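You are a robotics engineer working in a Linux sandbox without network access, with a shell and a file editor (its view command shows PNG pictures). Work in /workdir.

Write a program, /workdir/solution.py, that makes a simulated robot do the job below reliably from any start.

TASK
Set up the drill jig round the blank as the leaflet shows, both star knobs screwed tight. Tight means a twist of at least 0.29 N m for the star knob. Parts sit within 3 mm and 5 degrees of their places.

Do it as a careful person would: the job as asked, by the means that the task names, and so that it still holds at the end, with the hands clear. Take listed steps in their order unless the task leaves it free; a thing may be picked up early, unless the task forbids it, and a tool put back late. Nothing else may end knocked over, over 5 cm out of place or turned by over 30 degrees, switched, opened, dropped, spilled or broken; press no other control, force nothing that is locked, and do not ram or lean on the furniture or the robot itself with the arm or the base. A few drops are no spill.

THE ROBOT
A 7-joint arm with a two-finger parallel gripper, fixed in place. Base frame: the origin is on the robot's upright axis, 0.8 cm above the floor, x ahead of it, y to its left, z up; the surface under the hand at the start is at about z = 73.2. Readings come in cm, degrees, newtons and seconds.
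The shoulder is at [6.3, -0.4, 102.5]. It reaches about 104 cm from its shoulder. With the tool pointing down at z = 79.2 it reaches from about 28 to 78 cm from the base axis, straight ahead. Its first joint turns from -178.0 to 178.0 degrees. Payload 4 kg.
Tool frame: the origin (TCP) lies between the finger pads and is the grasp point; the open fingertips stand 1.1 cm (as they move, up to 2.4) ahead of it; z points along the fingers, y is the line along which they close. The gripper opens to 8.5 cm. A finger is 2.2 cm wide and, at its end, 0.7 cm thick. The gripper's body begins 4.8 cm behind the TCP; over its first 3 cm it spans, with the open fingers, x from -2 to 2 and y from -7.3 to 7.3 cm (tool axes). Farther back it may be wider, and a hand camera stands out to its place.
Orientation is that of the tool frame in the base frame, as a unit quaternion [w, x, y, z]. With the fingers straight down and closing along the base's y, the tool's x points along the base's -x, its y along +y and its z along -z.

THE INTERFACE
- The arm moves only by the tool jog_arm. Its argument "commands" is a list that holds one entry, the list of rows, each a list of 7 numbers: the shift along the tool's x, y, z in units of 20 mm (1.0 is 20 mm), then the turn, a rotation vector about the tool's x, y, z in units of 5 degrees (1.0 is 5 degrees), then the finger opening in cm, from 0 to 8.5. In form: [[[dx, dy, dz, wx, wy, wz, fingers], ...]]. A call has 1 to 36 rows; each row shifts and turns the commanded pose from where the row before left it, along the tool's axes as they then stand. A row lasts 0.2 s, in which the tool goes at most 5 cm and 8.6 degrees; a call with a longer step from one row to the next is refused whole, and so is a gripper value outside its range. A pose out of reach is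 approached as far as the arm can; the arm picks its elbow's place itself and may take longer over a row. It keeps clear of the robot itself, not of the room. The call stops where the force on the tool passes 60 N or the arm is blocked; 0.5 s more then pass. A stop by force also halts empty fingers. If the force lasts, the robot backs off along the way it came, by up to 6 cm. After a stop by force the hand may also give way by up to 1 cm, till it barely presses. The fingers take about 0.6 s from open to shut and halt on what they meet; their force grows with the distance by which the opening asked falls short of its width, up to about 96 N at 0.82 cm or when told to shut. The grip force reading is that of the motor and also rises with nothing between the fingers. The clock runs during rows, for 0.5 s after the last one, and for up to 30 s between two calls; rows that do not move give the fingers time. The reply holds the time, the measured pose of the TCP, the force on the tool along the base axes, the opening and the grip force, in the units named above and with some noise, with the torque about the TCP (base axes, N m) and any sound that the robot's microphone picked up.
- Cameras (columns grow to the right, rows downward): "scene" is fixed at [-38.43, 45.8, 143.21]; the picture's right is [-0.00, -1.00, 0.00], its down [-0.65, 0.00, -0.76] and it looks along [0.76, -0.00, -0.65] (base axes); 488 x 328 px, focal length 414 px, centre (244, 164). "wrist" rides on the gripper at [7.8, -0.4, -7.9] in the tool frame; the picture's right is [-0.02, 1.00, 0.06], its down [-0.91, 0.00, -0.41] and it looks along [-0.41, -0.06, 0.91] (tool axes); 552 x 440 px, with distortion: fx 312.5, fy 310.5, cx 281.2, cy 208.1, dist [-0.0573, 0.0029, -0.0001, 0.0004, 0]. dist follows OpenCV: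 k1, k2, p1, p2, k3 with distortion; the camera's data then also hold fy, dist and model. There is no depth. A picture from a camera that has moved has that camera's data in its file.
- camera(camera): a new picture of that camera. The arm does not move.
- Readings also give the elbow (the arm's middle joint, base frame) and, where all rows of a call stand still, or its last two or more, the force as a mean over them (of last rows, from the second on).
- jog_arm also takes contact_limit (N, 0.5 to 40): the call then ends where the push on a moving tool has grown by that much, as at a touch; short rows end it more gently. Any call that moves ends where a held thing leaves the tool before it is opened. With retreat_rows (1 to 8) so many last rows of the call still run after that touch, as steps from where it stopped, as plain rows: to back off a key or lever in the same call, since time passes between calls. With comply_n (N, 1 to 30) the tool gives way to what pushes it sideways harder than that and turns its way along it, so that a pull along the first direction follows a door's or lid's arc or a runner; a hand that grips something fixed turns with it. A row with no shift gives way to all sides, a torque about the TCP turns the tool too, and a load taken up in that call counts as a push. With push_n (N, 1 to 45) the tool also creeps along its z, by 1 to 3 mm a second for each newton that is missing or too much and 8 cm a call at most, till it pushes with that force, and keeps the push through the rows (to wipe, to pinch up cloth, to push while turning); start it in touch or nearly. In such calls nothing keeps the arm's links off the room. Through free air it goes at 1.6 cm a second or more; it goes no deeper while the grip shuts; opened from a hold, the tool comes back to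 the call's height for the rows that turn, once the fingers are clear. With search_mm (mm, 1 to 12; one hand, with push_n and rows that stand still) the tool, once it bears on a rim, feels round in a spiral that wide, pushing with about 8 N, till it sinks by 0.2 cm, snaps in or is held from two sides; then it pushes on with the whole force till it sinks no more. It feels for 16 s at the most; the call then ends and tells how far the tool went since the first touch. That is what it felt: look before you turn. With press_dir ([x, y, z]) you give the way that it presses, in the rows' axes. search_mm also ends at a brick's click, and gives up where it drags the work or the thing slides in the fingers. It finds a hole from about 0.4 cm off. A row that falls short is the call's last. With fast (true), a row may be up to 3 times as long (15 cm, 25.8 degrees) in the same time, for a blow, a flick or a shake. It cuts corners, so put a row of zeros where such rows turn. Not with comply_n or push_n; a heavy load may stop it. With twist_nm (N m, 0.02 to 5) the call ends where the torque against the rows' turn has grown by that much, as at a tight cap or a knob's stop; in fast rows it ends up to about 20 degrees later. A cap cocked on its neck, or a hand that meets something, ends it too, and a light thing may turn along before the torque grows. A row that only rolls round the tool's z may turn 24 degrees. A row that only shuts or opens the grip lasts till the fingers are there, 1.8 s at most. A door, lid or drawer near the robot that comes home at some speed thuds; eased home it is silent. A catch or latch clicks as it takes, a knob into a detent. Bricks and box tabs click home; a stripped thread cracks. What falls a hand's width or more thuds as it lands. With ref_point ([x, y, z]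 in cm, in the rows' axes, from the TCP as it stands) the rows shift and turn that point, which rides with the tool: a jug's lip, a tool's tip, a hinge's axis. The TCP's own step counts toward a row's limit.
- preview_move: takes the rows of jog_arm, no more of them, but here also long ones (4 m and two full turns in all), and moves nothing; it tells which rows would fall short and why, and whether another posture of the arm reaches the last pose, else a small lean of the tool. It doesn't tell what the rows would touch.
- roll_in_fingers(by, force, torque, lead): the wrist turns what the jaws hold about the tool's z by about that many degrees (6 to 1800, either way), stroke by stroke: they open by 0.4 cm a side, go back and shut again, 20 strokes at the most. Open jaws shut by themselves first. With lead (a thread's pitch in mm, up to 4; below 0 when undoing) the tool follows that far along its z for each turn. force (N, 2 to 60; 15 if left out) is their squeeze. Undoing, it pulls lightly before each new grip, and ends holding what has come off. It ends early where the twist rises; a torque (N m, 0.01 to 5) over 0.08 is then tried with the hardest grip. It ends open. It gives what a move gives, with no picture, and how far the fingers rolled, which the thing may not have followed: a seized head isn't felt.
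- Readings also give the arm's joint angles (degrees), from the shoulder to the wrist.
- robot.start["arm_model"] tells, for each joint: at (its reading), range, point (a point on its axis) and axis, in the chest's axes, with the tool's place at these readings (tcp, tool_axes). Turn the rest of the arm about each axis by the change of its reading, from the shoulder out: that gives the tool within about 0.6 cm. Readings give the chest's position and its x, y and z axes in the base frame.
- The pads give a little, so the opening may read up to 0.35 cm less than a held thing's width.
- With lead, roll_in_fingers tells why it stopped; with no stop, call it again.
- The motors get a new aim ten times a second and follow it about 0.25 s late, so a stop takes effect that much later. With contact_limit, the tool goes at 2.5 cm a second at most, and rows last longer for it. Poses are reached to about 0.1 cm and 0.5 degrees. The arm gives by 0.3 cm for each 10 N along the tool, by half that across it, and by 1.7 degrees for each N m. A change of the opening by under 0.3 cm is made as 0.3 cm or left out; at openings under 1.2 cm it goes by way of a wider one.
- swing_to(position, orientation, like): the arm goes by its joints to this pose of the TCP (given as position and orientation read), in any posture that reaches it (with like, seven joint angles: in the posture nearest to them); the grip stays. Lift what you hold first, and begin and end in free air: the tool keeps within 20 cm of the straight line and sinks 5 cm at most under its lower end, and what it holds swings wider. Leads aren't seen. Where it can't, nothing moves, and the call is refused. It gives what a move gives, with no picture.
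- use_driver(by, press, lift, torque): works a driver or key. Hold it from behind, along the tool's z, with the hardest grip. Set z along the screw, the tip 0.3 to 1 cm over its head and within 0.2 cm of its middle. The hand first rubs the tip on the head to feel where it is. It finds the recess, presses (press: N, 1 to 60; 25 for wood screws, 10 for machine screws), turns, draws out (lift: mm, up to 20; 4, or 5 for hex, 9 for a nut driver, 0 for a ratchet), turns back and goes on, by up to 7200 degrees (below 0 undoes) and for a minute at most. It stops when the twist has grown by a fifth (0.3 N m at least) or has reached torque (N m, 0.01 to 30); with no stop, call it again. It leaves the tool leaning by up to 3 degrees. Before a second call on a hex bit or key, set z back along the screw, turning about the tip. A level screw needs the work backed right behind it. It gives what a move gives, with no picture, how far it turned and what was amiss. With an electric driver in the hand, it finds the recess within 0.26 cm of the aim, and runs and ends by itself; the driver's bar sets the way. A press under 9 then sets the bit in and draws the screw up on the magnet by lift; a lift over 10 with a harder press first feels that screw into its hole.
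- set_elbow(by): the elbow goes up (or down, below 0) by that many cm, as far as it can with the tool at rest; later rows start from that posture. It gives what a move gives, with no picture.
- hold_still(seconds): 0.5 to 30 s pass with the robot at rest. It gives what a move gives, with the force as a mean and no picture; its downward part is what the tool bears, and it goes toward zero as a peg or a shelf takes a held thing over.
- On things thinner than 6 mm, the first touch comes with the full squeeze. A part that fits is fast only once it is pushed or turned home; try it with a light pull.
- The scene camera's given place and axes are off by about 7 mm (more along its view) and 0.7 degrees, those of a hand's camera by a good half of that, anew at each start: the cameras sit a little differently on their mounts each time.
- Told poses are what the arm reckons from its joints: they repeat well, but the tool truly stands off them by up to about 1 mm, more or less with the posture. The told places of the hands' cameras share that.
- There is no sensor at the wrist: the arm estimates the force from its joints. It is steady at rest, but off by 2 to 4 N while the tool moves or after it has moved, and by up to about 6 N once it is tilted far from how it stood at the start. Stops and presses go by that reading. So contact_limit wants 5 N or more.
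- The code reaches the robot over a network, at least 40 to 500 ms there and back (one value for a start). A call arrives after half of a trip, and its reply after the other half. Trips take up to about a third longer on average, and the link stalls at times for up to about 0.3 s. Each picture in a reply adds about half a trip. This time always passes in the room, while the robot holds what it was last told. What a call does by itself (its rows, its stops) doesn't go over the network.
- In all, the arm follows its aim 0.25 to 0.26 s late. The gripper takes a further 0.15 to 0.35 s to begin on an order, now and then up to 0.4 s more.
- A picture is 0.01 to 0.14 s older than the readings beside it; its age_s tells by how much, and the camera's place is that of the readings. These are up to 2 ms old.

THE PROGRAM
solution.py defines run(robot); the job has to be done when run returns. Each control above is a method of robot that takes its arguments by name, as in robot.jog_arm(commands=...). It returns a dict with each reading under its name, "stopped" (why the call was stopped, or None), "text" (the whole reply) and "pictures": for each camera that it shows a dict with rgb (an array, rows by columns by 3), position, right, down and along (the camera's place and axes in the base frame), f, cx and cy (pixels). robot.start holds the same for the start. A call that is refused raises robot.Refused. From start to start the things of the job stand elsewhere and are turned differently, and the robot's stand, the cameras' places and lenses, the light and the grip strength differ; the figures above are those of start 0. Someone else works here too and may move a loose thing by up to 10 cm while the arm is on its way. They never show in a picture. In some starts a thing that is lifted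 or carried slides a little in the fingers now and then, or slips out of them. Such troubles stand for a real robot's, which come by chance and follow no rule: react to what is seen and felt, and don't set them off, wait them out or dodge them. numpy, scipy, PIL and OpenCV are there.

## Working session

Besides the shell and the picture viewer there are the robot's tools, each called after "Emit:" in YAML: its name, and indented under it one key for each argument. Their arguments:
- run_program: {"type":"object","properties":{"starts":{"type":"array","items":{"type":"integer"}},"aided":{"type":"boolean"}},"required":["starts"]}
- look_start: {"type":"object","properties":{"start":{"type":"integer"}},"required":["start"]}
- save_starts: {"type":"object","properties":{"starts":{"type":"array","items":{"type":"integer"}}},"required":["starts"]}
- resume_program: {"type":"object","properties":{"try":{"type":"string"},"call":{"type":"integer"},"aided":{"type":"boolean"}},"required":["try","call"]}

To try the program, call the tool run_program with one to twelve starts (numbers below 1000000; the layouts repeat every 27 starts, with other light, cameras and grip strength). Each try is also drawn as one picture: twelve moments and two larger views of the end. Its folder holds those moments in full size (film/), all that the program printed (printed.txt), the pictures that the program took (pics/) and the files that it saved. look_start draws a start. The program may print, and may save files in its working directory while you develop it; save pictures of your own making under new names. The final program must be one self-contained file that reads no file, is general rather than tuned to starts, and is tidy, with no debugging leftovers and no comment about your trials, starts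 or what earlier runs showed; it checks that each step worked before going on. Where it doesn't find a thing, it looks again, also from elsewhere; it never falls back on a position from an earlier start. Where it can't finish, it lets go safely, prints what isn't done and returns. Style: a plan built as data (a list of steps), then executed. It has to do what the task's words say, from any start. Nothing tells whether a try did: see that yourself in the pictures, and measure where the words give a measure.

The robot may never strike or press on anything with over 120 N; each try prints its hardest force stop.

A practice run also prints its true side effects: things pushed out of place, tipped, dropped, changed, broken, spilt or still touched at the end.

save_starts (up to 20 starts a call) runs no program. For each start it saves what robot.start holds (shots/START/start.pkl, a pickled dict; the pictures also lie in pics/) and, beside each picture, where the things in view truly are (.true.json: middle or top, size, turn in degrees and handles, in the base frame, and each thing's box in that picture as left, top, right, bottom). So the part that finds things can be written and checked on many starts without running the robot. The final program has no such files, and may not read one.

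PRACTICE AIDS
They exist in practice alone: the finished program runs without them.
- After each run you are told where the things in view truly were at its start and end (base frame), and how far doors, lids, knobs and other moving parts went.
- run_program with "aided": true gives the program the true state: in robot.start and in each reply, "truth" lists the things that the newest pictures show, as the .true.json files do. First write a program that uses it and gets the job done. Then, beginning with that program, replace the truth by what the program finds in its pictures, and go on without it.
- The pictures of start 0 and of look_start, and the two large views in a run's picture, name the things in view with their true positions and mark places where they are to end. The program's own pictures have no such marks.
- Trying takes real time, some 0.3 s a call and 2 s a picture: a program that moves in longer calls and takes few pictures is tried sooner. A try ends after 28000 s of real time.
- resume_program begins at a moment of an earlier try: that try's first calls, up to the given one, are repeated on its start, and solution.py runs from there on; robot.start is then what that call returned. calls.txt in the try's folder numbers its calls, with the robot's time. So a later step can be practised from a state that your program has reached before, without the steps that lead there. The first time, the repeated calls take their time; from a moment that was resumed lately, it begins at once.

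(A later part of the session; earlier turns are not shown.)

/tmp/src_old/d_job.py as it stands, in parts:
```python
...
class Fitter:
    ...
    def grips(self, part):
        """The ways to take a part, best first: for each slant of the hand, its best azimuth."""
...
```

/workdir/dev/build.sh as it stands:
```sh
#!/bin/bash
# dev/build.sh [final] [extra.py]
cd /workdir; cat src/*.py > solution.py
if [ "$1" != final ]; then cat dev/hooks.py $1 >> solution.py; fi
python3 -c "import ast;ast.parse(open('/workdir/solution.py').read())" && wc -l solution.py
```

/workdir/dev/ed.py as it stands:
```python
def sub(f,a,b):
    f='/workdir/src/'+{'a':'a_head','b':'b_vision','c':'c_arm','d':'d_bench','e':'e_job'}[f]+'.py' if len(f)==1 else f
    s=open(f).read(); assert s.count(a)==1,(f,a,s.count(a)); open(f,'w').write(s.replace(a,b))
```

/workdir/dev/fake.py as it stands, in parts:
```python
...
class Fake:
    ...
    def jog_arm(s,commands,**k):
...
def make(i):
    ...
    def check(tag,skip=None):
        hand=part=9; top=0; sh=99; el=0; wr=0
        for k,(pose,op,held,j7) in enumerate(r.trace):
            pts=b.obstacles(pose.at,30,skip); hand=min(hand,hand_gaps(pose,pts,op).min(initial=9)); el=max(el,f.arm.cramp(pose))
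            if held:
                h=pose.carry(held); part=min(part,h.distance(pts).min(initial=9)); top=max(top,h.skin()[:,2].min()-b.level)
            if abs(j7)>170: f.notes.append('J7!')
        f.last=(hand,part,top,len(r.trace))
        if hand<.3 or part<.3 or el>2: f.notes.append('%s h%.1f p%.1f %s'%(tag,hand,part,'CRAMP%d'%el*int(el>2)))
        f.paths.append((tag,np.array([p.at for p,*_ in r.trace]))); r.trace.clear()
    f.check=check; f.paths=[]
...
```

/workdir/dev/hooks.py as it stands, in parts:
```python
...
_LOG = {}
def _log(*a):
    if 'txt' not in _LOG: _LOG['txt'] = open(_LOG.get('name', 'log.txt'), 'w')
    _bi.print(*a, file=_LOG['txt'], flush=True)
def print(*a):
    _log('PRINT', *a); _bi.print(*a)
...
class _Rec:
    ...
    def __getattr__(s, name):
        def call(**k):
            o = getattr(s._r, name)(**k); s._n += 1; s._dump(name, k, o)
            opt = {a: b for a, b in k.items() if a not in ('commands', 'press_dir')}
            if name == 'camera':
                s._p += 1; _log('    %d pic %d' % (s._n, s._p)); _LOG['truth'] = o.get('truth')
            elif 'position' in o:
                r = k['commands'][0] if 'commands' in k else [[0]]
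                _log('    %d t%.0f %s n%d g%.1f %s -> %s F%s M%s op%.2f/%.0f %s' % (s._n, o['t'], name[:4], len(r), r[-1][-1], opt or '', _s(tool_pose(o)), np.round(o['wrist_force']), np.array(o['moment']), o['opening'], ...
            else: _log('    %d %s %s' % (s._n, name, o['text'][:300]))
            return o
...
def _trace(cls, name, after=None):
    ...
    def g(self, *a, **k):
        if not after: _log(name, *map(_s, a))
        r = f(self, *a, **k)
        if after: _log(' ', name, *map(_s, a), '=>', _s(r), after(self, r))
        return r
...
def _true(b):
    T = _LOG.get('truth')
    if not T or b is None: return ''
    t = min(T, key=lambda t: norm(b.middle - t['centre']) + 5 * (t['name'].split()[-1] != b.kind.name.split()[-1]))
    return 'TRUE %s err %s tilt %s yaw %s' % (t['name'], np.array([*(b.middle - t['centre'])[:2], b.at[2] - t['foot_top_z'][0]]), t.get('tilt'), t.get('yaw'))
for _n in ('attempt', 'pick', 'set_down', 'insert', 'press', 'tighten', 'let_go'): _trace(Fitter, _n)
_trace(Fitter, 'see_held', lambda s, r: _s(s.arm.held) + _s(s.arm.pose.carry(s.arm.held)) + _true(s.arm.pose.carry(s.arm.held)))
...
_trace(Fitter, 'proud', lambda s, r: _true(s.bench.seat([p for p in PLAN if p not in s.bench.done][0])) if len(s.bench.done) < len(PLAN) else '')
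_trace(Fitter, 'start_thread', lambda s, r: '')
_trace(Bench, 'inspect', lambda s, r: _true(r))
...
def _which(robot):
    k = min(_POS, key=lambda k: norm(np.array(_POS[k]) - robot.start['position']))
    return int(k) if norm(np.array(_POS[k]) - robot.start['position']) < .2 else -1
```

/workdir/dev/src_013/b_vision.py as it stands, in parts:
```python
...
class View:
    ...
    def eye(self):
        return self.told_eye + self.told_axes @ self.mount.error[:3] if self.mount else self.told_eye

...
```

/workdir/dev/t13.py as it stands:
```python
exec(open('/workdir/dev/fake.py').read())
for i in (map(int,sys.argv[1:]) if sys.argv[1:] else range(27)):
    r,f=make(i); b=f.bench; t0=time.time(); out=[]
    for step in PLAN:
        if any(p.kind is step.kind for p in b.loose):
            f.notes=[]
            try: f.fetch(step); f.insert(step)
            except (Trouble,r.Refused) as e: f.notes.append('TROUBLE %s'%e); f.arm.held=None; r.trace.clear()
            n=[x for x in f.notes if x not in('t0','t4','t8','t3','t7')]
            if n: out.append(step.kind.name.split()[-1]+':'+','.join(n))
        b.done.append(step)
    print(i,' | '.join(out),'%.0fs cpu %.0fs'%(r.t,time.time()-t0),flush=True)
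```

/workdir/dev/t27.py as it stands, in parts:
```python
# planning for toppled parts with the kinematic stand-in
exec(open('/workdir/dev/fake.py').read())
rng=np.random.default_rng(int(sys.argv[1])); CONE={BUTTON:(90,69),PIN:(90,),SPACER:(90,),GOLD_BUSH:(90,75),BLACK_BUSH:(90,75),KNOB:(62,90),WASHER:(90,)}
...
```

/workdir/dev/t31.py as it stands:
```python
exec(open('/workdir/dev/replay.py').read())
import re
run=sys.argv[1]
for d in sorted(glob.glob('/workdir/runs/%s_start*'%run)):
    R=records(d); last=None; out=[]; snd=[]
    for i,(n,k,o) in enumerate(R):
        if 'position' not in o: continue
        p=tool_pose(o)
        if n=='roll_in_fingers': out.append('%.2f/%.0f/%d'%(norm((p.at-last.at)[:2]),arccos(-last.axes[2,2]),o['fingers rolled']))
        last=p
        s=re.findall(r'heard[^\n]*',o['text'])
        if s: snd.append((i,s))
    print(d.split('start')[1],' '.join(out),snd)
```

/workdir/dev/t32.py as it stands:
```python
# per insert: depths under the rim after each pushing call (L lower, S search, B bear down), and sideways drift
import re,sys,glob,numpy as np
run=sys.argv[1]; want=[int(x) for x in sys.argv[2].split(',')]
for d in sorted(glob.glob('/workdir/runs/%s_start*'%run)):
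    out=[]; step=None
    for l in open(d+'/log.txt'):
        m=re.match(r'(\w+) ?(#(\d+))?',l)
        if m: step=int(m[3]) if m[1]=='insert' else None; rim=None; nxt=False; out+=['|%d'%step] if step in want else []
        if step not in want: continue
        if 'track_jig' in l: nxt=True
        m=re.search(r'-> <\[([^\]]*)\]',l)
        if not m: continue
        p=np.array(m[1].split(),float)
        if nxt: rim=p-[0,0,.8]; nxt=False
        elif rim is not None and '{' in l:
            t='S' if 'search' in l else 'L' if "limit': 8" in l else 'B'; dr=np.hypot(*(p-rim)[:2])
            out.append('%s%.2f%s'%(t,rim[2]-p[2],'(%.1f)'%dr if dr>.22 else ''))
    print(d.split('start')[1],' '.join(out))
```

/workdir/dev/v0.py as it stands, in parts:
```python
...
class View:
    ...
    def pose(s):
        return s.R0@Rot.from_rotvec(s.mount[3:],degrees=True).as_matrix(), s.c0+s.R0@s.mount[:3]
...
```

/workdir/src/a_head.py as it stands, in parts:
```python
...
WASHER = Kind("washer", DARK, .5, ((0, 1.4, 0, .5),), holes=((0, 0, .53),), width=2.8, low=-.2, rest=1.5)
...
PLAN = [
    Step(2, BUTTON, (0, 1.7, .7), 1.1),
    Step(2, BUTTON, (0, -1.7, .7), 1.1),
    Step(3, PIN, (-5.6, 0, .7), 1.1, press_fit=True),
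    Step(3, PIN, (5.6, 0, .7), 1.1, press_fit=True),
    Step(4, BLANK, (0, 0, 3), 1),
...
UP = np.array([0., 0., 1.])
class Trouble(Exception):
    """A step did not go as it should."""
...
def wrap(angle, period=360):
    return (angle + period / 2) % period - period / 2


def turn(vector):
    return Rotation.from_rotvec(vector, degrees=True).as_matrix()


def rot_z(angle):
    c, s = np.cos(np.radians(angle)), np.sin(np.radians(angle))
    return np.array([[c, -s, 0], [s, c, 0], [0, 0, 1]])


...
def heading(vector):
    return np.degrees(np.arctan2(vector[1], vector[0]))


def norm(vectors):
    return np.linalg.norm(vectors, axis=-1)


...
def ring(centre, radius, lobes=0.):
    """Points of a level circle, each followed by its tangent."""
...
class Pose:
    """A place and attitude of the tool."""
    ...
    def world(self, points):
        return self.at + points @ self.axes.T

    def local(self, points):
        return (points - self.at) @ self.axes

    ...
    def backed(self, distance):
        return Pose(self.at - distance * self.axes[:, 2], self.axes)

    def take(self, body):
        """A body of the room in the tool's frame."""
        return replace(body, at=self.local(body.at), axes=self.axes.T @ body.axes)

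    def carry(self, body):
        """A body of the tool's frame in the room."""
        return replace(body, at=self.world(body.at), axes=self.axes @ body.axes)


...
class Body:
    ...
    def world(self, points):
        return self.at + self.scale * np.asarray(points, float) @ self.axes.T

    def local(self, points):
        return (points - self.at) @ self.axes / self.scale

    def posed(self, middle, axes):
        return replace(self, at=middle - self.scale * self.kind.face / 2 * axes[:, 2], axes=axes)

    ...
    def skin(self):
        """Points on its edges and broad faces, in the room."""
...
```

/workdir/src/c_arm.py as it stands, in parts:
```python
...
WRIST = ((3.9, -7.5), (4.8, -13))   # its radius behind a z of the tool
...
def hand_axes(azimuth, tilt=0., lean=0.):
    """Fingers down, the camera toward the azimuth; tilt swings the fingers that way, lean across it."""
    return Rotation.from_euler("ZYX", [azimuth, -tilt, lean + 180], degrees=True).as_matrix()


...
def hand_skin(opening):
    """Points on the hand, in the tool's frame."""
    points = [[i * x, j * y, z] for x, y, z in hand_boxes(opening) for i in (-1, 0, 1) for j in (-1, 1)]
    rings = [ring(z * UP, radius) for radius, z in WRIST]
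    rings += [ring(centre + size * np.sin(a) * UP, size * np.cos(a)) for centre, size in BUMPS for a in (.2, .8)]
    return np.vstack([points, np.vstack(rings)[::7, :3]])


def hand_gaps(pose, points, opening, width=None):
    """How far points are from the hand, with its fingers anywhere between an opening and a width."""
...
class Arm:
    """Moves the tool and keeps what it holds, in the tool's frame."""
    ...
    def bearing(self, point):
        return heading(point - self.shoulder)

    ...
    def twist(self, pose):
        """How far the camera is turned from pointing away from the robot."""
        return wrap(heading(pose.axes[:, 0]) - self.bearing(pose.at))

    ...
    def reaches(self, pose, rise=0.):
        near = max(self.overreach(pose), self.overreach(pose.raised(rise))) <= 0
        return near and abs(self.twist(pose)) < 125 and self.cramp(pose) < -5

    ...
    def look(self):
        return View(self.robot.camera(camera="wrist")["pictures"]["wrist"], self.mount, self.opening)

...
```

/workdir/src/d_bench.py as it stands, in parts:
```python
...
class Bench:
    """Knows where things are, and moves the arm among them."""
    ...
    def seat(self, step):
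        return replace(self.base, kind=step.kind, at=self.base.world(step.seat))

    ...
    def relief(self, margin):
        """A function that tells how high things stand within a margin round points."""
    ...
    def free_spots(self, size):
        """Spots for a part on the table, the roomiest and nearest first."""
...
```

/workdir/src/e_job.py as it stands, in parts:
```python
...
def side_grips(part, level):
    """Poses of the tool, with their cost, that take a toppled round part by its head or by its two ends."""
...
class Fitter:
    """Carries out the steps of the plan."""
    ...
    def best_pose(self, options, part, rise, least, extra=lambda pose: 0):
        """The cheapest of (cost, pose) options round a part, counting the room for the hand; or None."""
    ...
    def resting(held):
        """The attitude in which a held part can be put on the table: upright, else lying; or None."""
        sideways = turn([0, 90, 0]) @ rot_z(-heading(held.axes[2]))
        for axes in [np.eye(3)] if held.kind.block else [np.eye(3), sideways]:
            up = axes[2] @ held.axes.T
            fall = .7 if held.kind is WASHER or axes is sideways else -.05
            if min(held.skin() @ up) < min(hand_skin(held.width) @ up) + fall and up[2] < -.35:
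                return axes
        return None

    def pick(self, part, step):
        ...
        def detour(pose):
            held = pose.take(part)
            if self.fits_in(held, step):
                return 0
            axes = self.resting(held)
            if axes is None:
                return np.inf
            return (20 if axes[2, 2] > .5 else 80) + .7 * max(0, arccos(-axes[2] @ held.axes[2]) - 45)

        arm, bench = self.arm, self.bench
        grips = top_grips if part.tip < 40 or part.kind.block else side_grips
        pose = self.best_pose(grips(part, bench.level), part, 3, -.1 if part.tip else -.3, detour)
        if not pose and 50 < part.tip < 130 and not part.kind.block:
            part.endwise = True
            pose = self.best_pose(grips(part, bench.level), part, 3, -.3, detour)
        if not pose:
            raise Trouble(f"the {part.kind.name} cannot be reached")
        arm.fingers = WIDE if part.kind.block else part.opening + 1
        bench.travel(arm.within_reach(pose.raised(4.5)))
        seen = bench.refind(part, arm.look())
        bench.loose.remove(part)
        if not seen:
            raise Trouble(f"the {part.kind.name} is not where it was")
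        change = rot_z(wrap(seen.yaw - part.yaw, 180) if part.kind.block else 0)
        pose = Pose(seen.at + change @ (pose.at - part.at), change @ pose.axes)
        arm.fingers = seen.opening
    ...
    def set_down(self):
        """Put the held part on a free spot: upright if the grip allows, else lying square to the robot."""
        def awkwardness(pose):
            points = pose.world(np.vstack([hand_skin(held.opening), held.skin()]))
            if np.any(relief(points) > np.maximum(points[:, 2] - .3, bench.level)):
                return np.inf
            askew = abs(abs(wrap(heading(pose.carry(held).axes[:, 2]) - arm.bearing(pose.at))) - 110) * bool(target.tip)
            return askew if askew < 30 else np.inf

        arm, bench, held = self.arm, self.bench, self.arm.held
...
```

```bash
cd /workdir && cat /tmp/o1.txt /tmp/o2.txt | sed -E 's/pick h[0-9.]+ p[0-9.]+ CRAMP[0-9]+,//' | awk '{n=gsub(/STAGE/,"S"); if(n>2 || /CRAMP|J7|h-|p-/) print}' | cut -c1-200; cat /tmp/o1.txt /tmp/o2.txt | grep -oE "cpu[0-9]+" | sort | uniq -c | sort -k2.4n | tail -4; grep washer /tmp/o1.txt | sed -E 's/pick h[0-9.]+ p[0-9.]+ CRAMP[0-9]+,//' | cut -c1-120
```

```text
21 rest button tip 90 r78 dir-122 gap2.0 pick h-0.0 p9.0 ,t64,S,t0 45s cpu1
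19 locating pin tip 90 r64 dir-108 gap2.1 pick h-1.0 p9.0 CRAMP15,t52,stage h-0.9 p1.8 ,S,t0 45s cpu2
6 gold bush tip 180 r40 dir61 gap8.8 t136,S-lying r51 d-98 g4.5,t92,S-lying r52 d-110 g4.0,t64,S,t0 89s cpu6
18 washer tip 90 r70 dir-145 gap2.1 t92,S-lying r66 d-112 g4.5,t92,S-lying r65 d-113 g5.6,t92,S-lying r65 d-113 g5.6,t92,S-lying r65 d-113 g5.6,t92,S-lying r65 d-113 g5.6,t92,S-lying r65 d-113 g5.6,TR
1 locating pin tip 90 r75 dir-35 gap4.7 t88,S-lying r71 d-112 g2.7,t44,stage h-0.6 p2.2 ,S,t0 70s cpu3
11 gold bush tip 90 r87 dir-51 gap2.4 t128,S-lying r66 d-110 g3.2,t92,S-lying r66 d-110 g3.2,t44,S,t0 83s cpu5
17 black bush tip 90 r52 dir124 gap1.5 pick h-0.1 p9.0 ,t44,S,t0 48s cpu2
      9 cpu4
     14 cpu1
     18 cpu3
     26 cpu2
20 washer tip 90 r63 dir-136 gap8.0 t92,STAGE-lying r63 d-108 g10.4,t36,STAGE,t0 54s cpu4
9 washer tip 90 r63 dir-111 gap1.7 t52,STAGE,t0 53s cpu3
21 washer tip 90 r54 dir-54 gap3.9 t88,STAGE-lying r54 d-113 g4.3,t52,STAGE,t0 59s cpu4
14 washer tip 90 r75 dir156 gap3.5 t84,STAGE-lying r63 d-109 g3.8,t36,STAGE,t4 58s cpu3
13 washer tip 90 r58 dir47 gap2.4 t64,STAGE,t0 47s cpu2
15 washer tip 90 r63 dir-46 gap14.4 t64,STAGE,t0 42s cpu2
```

```bash
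cd /workdir && cat > /tmp/e.py <<'EOF'
exec(open('dev/ed.py').read())
sub('c','''    rings = [ring(z * UP, radius) for radius, z in WRIST]
''','''    points += product((-2, 2), np.arange(-4.5, 5, 1.8), (-4.8, -7))
    rings = [ring((z - back) * UP, radius) for radius, z in WRIST for back in (0, 2.5, 5)]
''')
sub('dev/fake.py',"hand=min(hand,hand_gaps(pose,pts,op).min(initial=9)); el","g=hand_gaps(pose,pts,op); f.worst=(k,len(r.trace),pose.local(pts[g.argmin()]),pts[g.argmin()]-b.base.at) if g.min(initial=9)<hand else getattr(f,'worst',0); hand=min(hand,g.min(initial=9)); el")
sub('dev/fake.py',"        f.paths.append((tag","        if hand<-.2: f.notes.append(str(f.worst).replace('array',''))\n        f.paths.append((tag")
EOF
python3 /tmp/e.py; export OMP_NUM_THREADS=1 OPENBLAS_NUM_THREADS=1; (timeout 560 python3 dev/t27.py 1 84 > /tmp/o1.txt 2>&1 &  timeout 560 python3 dev/t27.py 2 84 > /tmp/o2.txt 2>&1; wait); cat /tmp/o1.txt /tmp/o2.txt | wc -l;  cat /tmp/o1.txt /tmp/o2.txt | sed -E 's/pick h[0-9.]+ p[0-9.]+ CRAMP[0-9]+,//' | awk '{n=gsub(/STAGE/,"S"); if(n>3 || /CRAMP|J7|h-|p-|TROU|rror/) print}' | cut -c1-200
```

```text
168
12 washer tip 90 r46 dir91 gap1.6 pick h0.2 p9.0 ,t92,S-lying r47 d-124 g2.4,t92,S-lying r47 d-124 g2.4,t92,S-lying r47 d-124 g2.4,t92,S-lying r47 d-124 g2.4,t92,S-lying r47 d-124 g2.4,t92,S-lying r47
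15 washer tip 90 r82 dir-109 gap8.5 t92,S-lying r63 d-111 g8.6,t92,S-lying r63 d-111 g8.6,t92,S-lying r63 d-111 g8.6,t92,S-lying r63 d-111 g8.6,t92,S-lying r63 d-111 g8.6,t92,S-lying r63 d-111 g8.6,TR
18 washer tip 90 r70 dir-145 gap2.1 t92,S-lying r66 d-112 g4.5,t92,S-lying r65 d-113 g5.6,t92,S-lying r65 d-113 g5.6,t92,S-lying r65 d-113 g5.6,t92,S-lying r65 d-113 g5.6,t92,S-lying r65 d-113 g5.6,TR
1 locating pin tip 90 r75 dir-35 gap4.7 t88,S-lying r71 d-112 g2.7,t44,stage h-0.6 p2.2 ,(48, 55, ([ 8.67,  0.46, -6.69]), ([ 19.36, -24.47,   1.29])),S,t0 70s cpu3
17 black bush tip 90 r52 dir124 gap1.5 pick h-0.1 p9.0 ,t44,S,t0 48s cpu2
22 rest button tip 180 r70 dir171 gap3.8 t132,stage h0.2 p2.6 ,S-lying r60 d-82 g3.0,t52,stage h-0.0 p3.0 ,S,t0 68s cpu4
21 washer tip 90 r69 dir-179 gap6.3 t92,S-lying r65 d-111 g11.4,pick h-0.0 p9.0 ,t40,S,t0 57s cpu3
```

```bash
cd /workdir && cat > /tmp/e.py <<'EOF'
exec(open('dev/ed.py').read())
sub('c','for a in (.2, .8)]','for a in (.2, .8, 1.3)]')
EOF
python3 /tmp/e.py; cat > /tmp/x.py <<'EOF'
exec(open('/workdir/dev/fake.py').read())
r,f=make(15); b=f.bench; b.done=PLAN[:12]; b.loose=[]
sp=b.free_spots(1.5)[0]
for spin in (0,37,200):
    p=replace(b.base,kind=WASHER).posed(sp,rot_z(f.arm.bearing(sp)-111)@turn([0,90,0])@rot_z(spin)); p.at[2]+=b.level-p.skin()[:,2].min()
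    G=list(side_grips(p,b.level)); ok=[(round(c),round(180-g.take(p).tip)) for c,g in G if f.arm.reaches(g,3) and f.resting(g.take(p)) is not None and f.resting(g.take(p))[2,2]>.5]
    print(norm(sp[:2]),len(G),sorted(ok)[:8])
EOF
python3 /tmp/x.py
```

```text
60.1398283595374 3972 [(-2, 64), (0, 60), (0, 64), (2, 60), (2, 64), (2, 64), (3, 56), (3, 60)]
60.1398283595374 3972 [(-2, 64), (0, 60), (0, 64), (2, 60), (2, 64), (2, 64), (3, 56), (3, 60)]
60.1398283595374 3972 [(-2, 64), (0, 60), (0, 64), (2, 60), (2, 64), (2, 64), (3, 56), (3, 60)]
```

```bash
cd /workdir && cat > /tmp/e.py <<'EOF'
exec(open('dev/ed.py').read())
sub('e','''        def awkwardness(pose):
            points = pose.world(np.vstack([hand_skin(held.opening), held.skin()]))
            if np.any(relief(points) > np.maximum(points[:, 2] - .3, bench.level)):
                return np.inf
            askew = abs(abs(wrap(heading(pose.carry(held).axes[:, 2]) - arm.bearing(pose.at))) - 110) * bool(target.tip)
            return askew if askew < 30 else np.inf
''','''        def blocked(points):
            return np.any(relief(points) > np.maximum(points[:, 2] - .3, bench.level))

        def awkwardness(pose):
            if blocked(pose.world(np.vstack([hand_skin(held.opening), held.skin()]))):
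                return np.inf
            if not target.tip:
                return 0
            regrip = Pose(target.middle, hand_axes(heading(-pose.carry(held).axes[:, 2]), 52)).backed(2.4)
            askew = abs(abs(arm.twist(regrip)) - 70)
            return np.inf if askew > 30 or blocked(regrip.world(hand_skin(held.opening))) else askew
''')
EOF
python3 /tmp/e.py; export OMP_NUM_THREADS=1 OPENBLAS_NUM_THREADS=1; (timeout 570 python3 dev/t27.py 1 84 > /tmp/o1.txt 2>&1 &  timeout 570 python3 dev/t27.py 2 84 > /tmp/o2.txt 2>&1; wait); cat /tmp/o1.txt /tmp/o2.txt | wc -l;  cat /tmp/o1.txt /tmp/o2.txt | sed -E 's/pick h[0-9.]+ p[0-9.]+ CRAMP[0-9]+,//' | awk '{n=gsub(/STAGE/,"S"); if(n>3 || /CRAMP|J7|h-|p-|TROU|rror/) print}' | cut -c1-200; cat /tmp/o1.txt /tmp/o2.txt | grep -oE "cpu[0-9]+" | cut -c4- | sort -n | tail -3
```

```text
168
12 washer tip 90 r46 dir91 gap1.6 pick h0.2 p9.0 ,t92,S-lying r47 d-124 g2.4,t92,S-lying r47 d-124 g2.4,t92,S-lying r47 d-124 g2.4,t92,S-lying r47 d-124 g2.4,t92,S-lying r47 d-124 g2.4,t92,S-lying r47
21 rest button tip 180 r52 dir138 gap3.5 TROUBLE the rest button cannot be reached 0s cpu2
21 spacer tip 90 r54 dir-45 gap4.3 t56,stage h-0.0 p3.5 ,S,t0 49s cpu2
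8
9
9
```

```bash
cd /workdir && export OMP_NUM_THREADS=1 OPENBLAS_NUM_THREADS=1; (timeout 570 python3 dev/t13.py $(seq 0 13) > /tmp/o1.txt 2>&1 &  timeout 570 python3 dev/t13.py $(seq 14 26) > /tmp/o2.txt 2>&1; wait); cat /tmp/o1.txt /tmp/o2.txt | sed -E 's/pick h[0-9.]+ p[0-9.]+ CRAMP[0-9]+,?//' | cut -c1-150 | head -40
```

```text
0 pin:t12 275s cpu 6s
1  279s cpu 6s
2 pin:t12 280s cpu 6s
3  279s cpu 6s
4 button:t16 | bush:pick h-0.1 p9.0 ,t16 274s cpu 6s
5 button: | bush:t44,STAGE 299s cpu 7s
6 button: | bush:pick h0.2 p9.0 ,t16 286s cpu 6s
7 bush:pick h-0.1 p9.0 ,t16 285s cpu 6s
8 knob:TROUBLE the star knob cannot be reached | knob:TROUBLE the star knob cannot be reached 264s cpu 6s
9 button:pick h0.3 p9.0  274s cpu 6s
10  287s cpu 6s
11 button: | bush:t24,STAGE | knob:pick h-0.0 p9.0 ,carry h0.1 p0.7  305s cpu 6s
12  289s cpu 6s
13 button: | spacer:pick h0.2 p9.0 ,t16 | bush:t16 | washer:t32,STAGE 305s cpu 7s
14 blank:t16 | bush:t28,STAGE 296s cpu 7s
15 button:t12 276s cpu 6s
16 plate:carry h1.7 p0.2  | bush:t20,STAGE | knob:t32,STAGE 313s cpu 7s
17 pin:t12 | bush:t12 284s cpu 6s
18 button: | bush:t12 276s cpu 6s
19 button: | pin:t16 | knob:pick h0.1 p9.0  275s cpu 6s
20 button:t28,STAGE | bush:t16 283s cpu 6s
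21  292s cpu 6s
22 blank:t28 278s cpu 6s
23 blank:t16 | bush:t16 | knob:pick h-0.3 p9.0 ,(24, 25, ([ 1.46, -4.97, -1.64]), ([13.64,  2.93,  5.59])),carry h0.3 p1.0  280s cpu 7s
24 button: | bush:pick h0.0 p9.0 ,t44,STAGE | bush:t16 303s cpu 6s
25 bush:t12 281s cpu 6s
26 pin:t12 | blank:t24 279s cpu 6s
```

```bash
cd /workdir && cat > /tmp/e.py <<'EOF'
exec(open('dev/ed.py').read())
sub('e','''            if not target.tip:
                return 0
''','''            if target.tip != 90:
                return 0
''')
sub('e','''            return np.inf if askew > 30 or blocked(regrip.world(hand_skin(held.opening))) else askew
''','''            easy = askew < 30 and arm.reaches(regrip, 3) and not blocked(regrip.world(hand_skin(held.opening)))
            return askew if easy else np.inf
''')
sub('e','''on the table: upright, else lying; or None."""''','''on the table: upright, else lying, else on its head; or None."""''')
sub('e','[np.eye(3), sideways]:','[np.eye(3), sideways, np.diag([1., -1, -1])]:')
sub('e','(20 if axes[2, 2] > .5 else 80) +','80 - 60 * axes[2, 2] +')
sub('e','''        pose = self.best_pose(grips(part, bench.level), part, 3, -.1 if part.tip else -.3, detour)
        if not pose and 50 < part.tip < 130 and not part.kind.block:
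            part.endwise = True
            pose = self.best_pose(grips(part, bench.level), part, 3, -.3, detour)
        if not pose:
            raise Trouble(f"the {part.kind.name} cannot be reached")
''','''        for endwise, least in ((False, -.1), (True, -.3), (False, -.8)):
            part.endwise = endwise and grips is side_grips and 50 < part.tip < 130
            pose = self.best_pose(grips(part, bench.level), part, 3, least, detour)
            if pose:
                break
        else:
            raise Trouble(f"the {part.kind.name} cannot be reached")
''')
EOF
python3 /tmp/e.py; export OMP_NUM_THREADS=1 OPENBLAS_NUM_THREADS=1; (timeout 570 python3 dev/t27.py 1 84 > /tmp/o1.txt 2>&1 &  timeout 570 python3 dev/t13.py 4 7 8 11 23 24 > /tmp/o2.txt 2>&1; wait); cat /tmp/o1.txt | wc -l;  cat /tmp/o1.txt | sed -E 's/pick h[0-9.]+ p[0-9.]+ CRAMP[0-9]+,//' | awk '{n=gsub(/STAGE/,"S"); if(n>3 || /CRAMP|J7|h-|p-|TROU|rror/) print}' | cut -c1-200; cat /tmp/o2.txt | cut -c1-200
```

```text
84
18 rest button tip 180 r69 dir91 gap1.3 t136,stage h-0.1 p0.8 ,S-lying r58 d-108 g2.7,t44,S,t0 63s cpu6
4 button:pick h0.1 p9.0 CRAMP16,t16 | bush:pick h-0.1 p9.0 ,t16 274s cpu 6s
7 bush:t20,STAGE 301s cpu 7s
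8 knob:pick h-0.4 p9.0 ,(20, 24, ([0.56, 3.33, 0.81]), ([-4.59, 24.28,  4.11])),t44,stage h-0.3 p-0.1 ,(0, 44, ([0.61, 3.25, 0.81]), ([-4.59, 24.28,  5.41])),STAGE 303s cpu 7s
11 button:pick h1.9 p9.0 CRAMP17 | bush:t24,STAGE | knob:pick h-0.0 p9.0 ,carry h0.1 p0.7  305s cpu 7s
23 blank:t16 | bush:t16 | knob:t16,STAGE 300s cpu 7s
24 button:pick h1.8 p9.0 CRAMP22 | bush:pick h0.0 p9.0 ,t44,STAGE | bush:t16 303s cpu 7s
```

```bash
cd /workdir && cat > /tmp/e.py <<'EOF'
exec(open('dev/ed.py').read())
sub('e','((False, -.1), (True','((False, -.1 if part.tip else -.3), (True')
sub('dev/hooks.py',"'insert', 'press', 'tighten'","'insert', 'tighten'")
sub('dev/hooks.py',"_trace(Fitter, 'start_thread'","_trace(Fitter, 'press', lambda s, r: _true(s.bench.seat([p for p in PLAN if p not in s.bench.done][0])))\n_trace(Fitter, 'start_thread'")
sub('dev/hooks.py',"            elif 'position' in o:\n","            elif 'position' in o:\n                _LOG['truth'] = o.get('truth') or _LOG.get('truth')\n")
EOF
python3 /tmp/e.py
cat > dev/x3.py <<'EOF'
_PLAIN, _STAIRS, _NDROP = {4, 14, 22, 8, 23, 18}, {4, 18, 22}, 4
_job = _run
def _run(robot):
    n = _which(robot); rng = np.random.default_rng(int(abs(sum(robot.start['position'])) * 100)); armed = []
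    drops = [] if n in _PLAIN else list(rng.choice(16, _NDROP, replace=False))
    carry, jog, insert, tighten = Bench.carry, Arm.jog, Fitter.insert, Fitter.tighten
    def insert2(s, step):
        if PLAN.index(step) in drops: drops.remove(PLAN.index(step)); armed.append(1)
        return insert(s, step)
    def jog2(s, rows, **k):
        if armed and s.held and not k and len(rows) > 7:
            armed.clear(); i = rng.integers(2, len(rows) - 3); _log('INJECT row', i, len(rows))
            r = s.robot.jog_arm(commands=[[[*map(float, row), 0. if j < i else float(s.held.width + .8)] for j, row in enumerate(rows[:i + 4])]])
            rows = np.zeros((1, 6))
        return jog(s, rows, **k)
    def tighten2(s, step):
        global TIGHT
        if n not in _STAIRS or step is not PLAN[-1]: return tighten(s, step)
        for TIGHT in (.12, .2, .29, .45, .45, .6, .8, 1., 1.3, 1.7):
            tighten(s, step); s.arm.look(); T = _LOG['truth']; seat = s.bench.seat(step)
            _log('STAIR', TIGHT, [(t['name'], t['yaw'], t['centre']) for t in T if t['name'] == 'jig base' or t['name'] == 'star knob' and norm(seat.at - t['centre']) < 6])
    Fitter.insert, Arm.jog, Fitter.tighten = insert2, jog2, tighten2
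    _job(robot)
EOF
dev/build.sh dev/x3.py
```

```text
1679 solution.py
```

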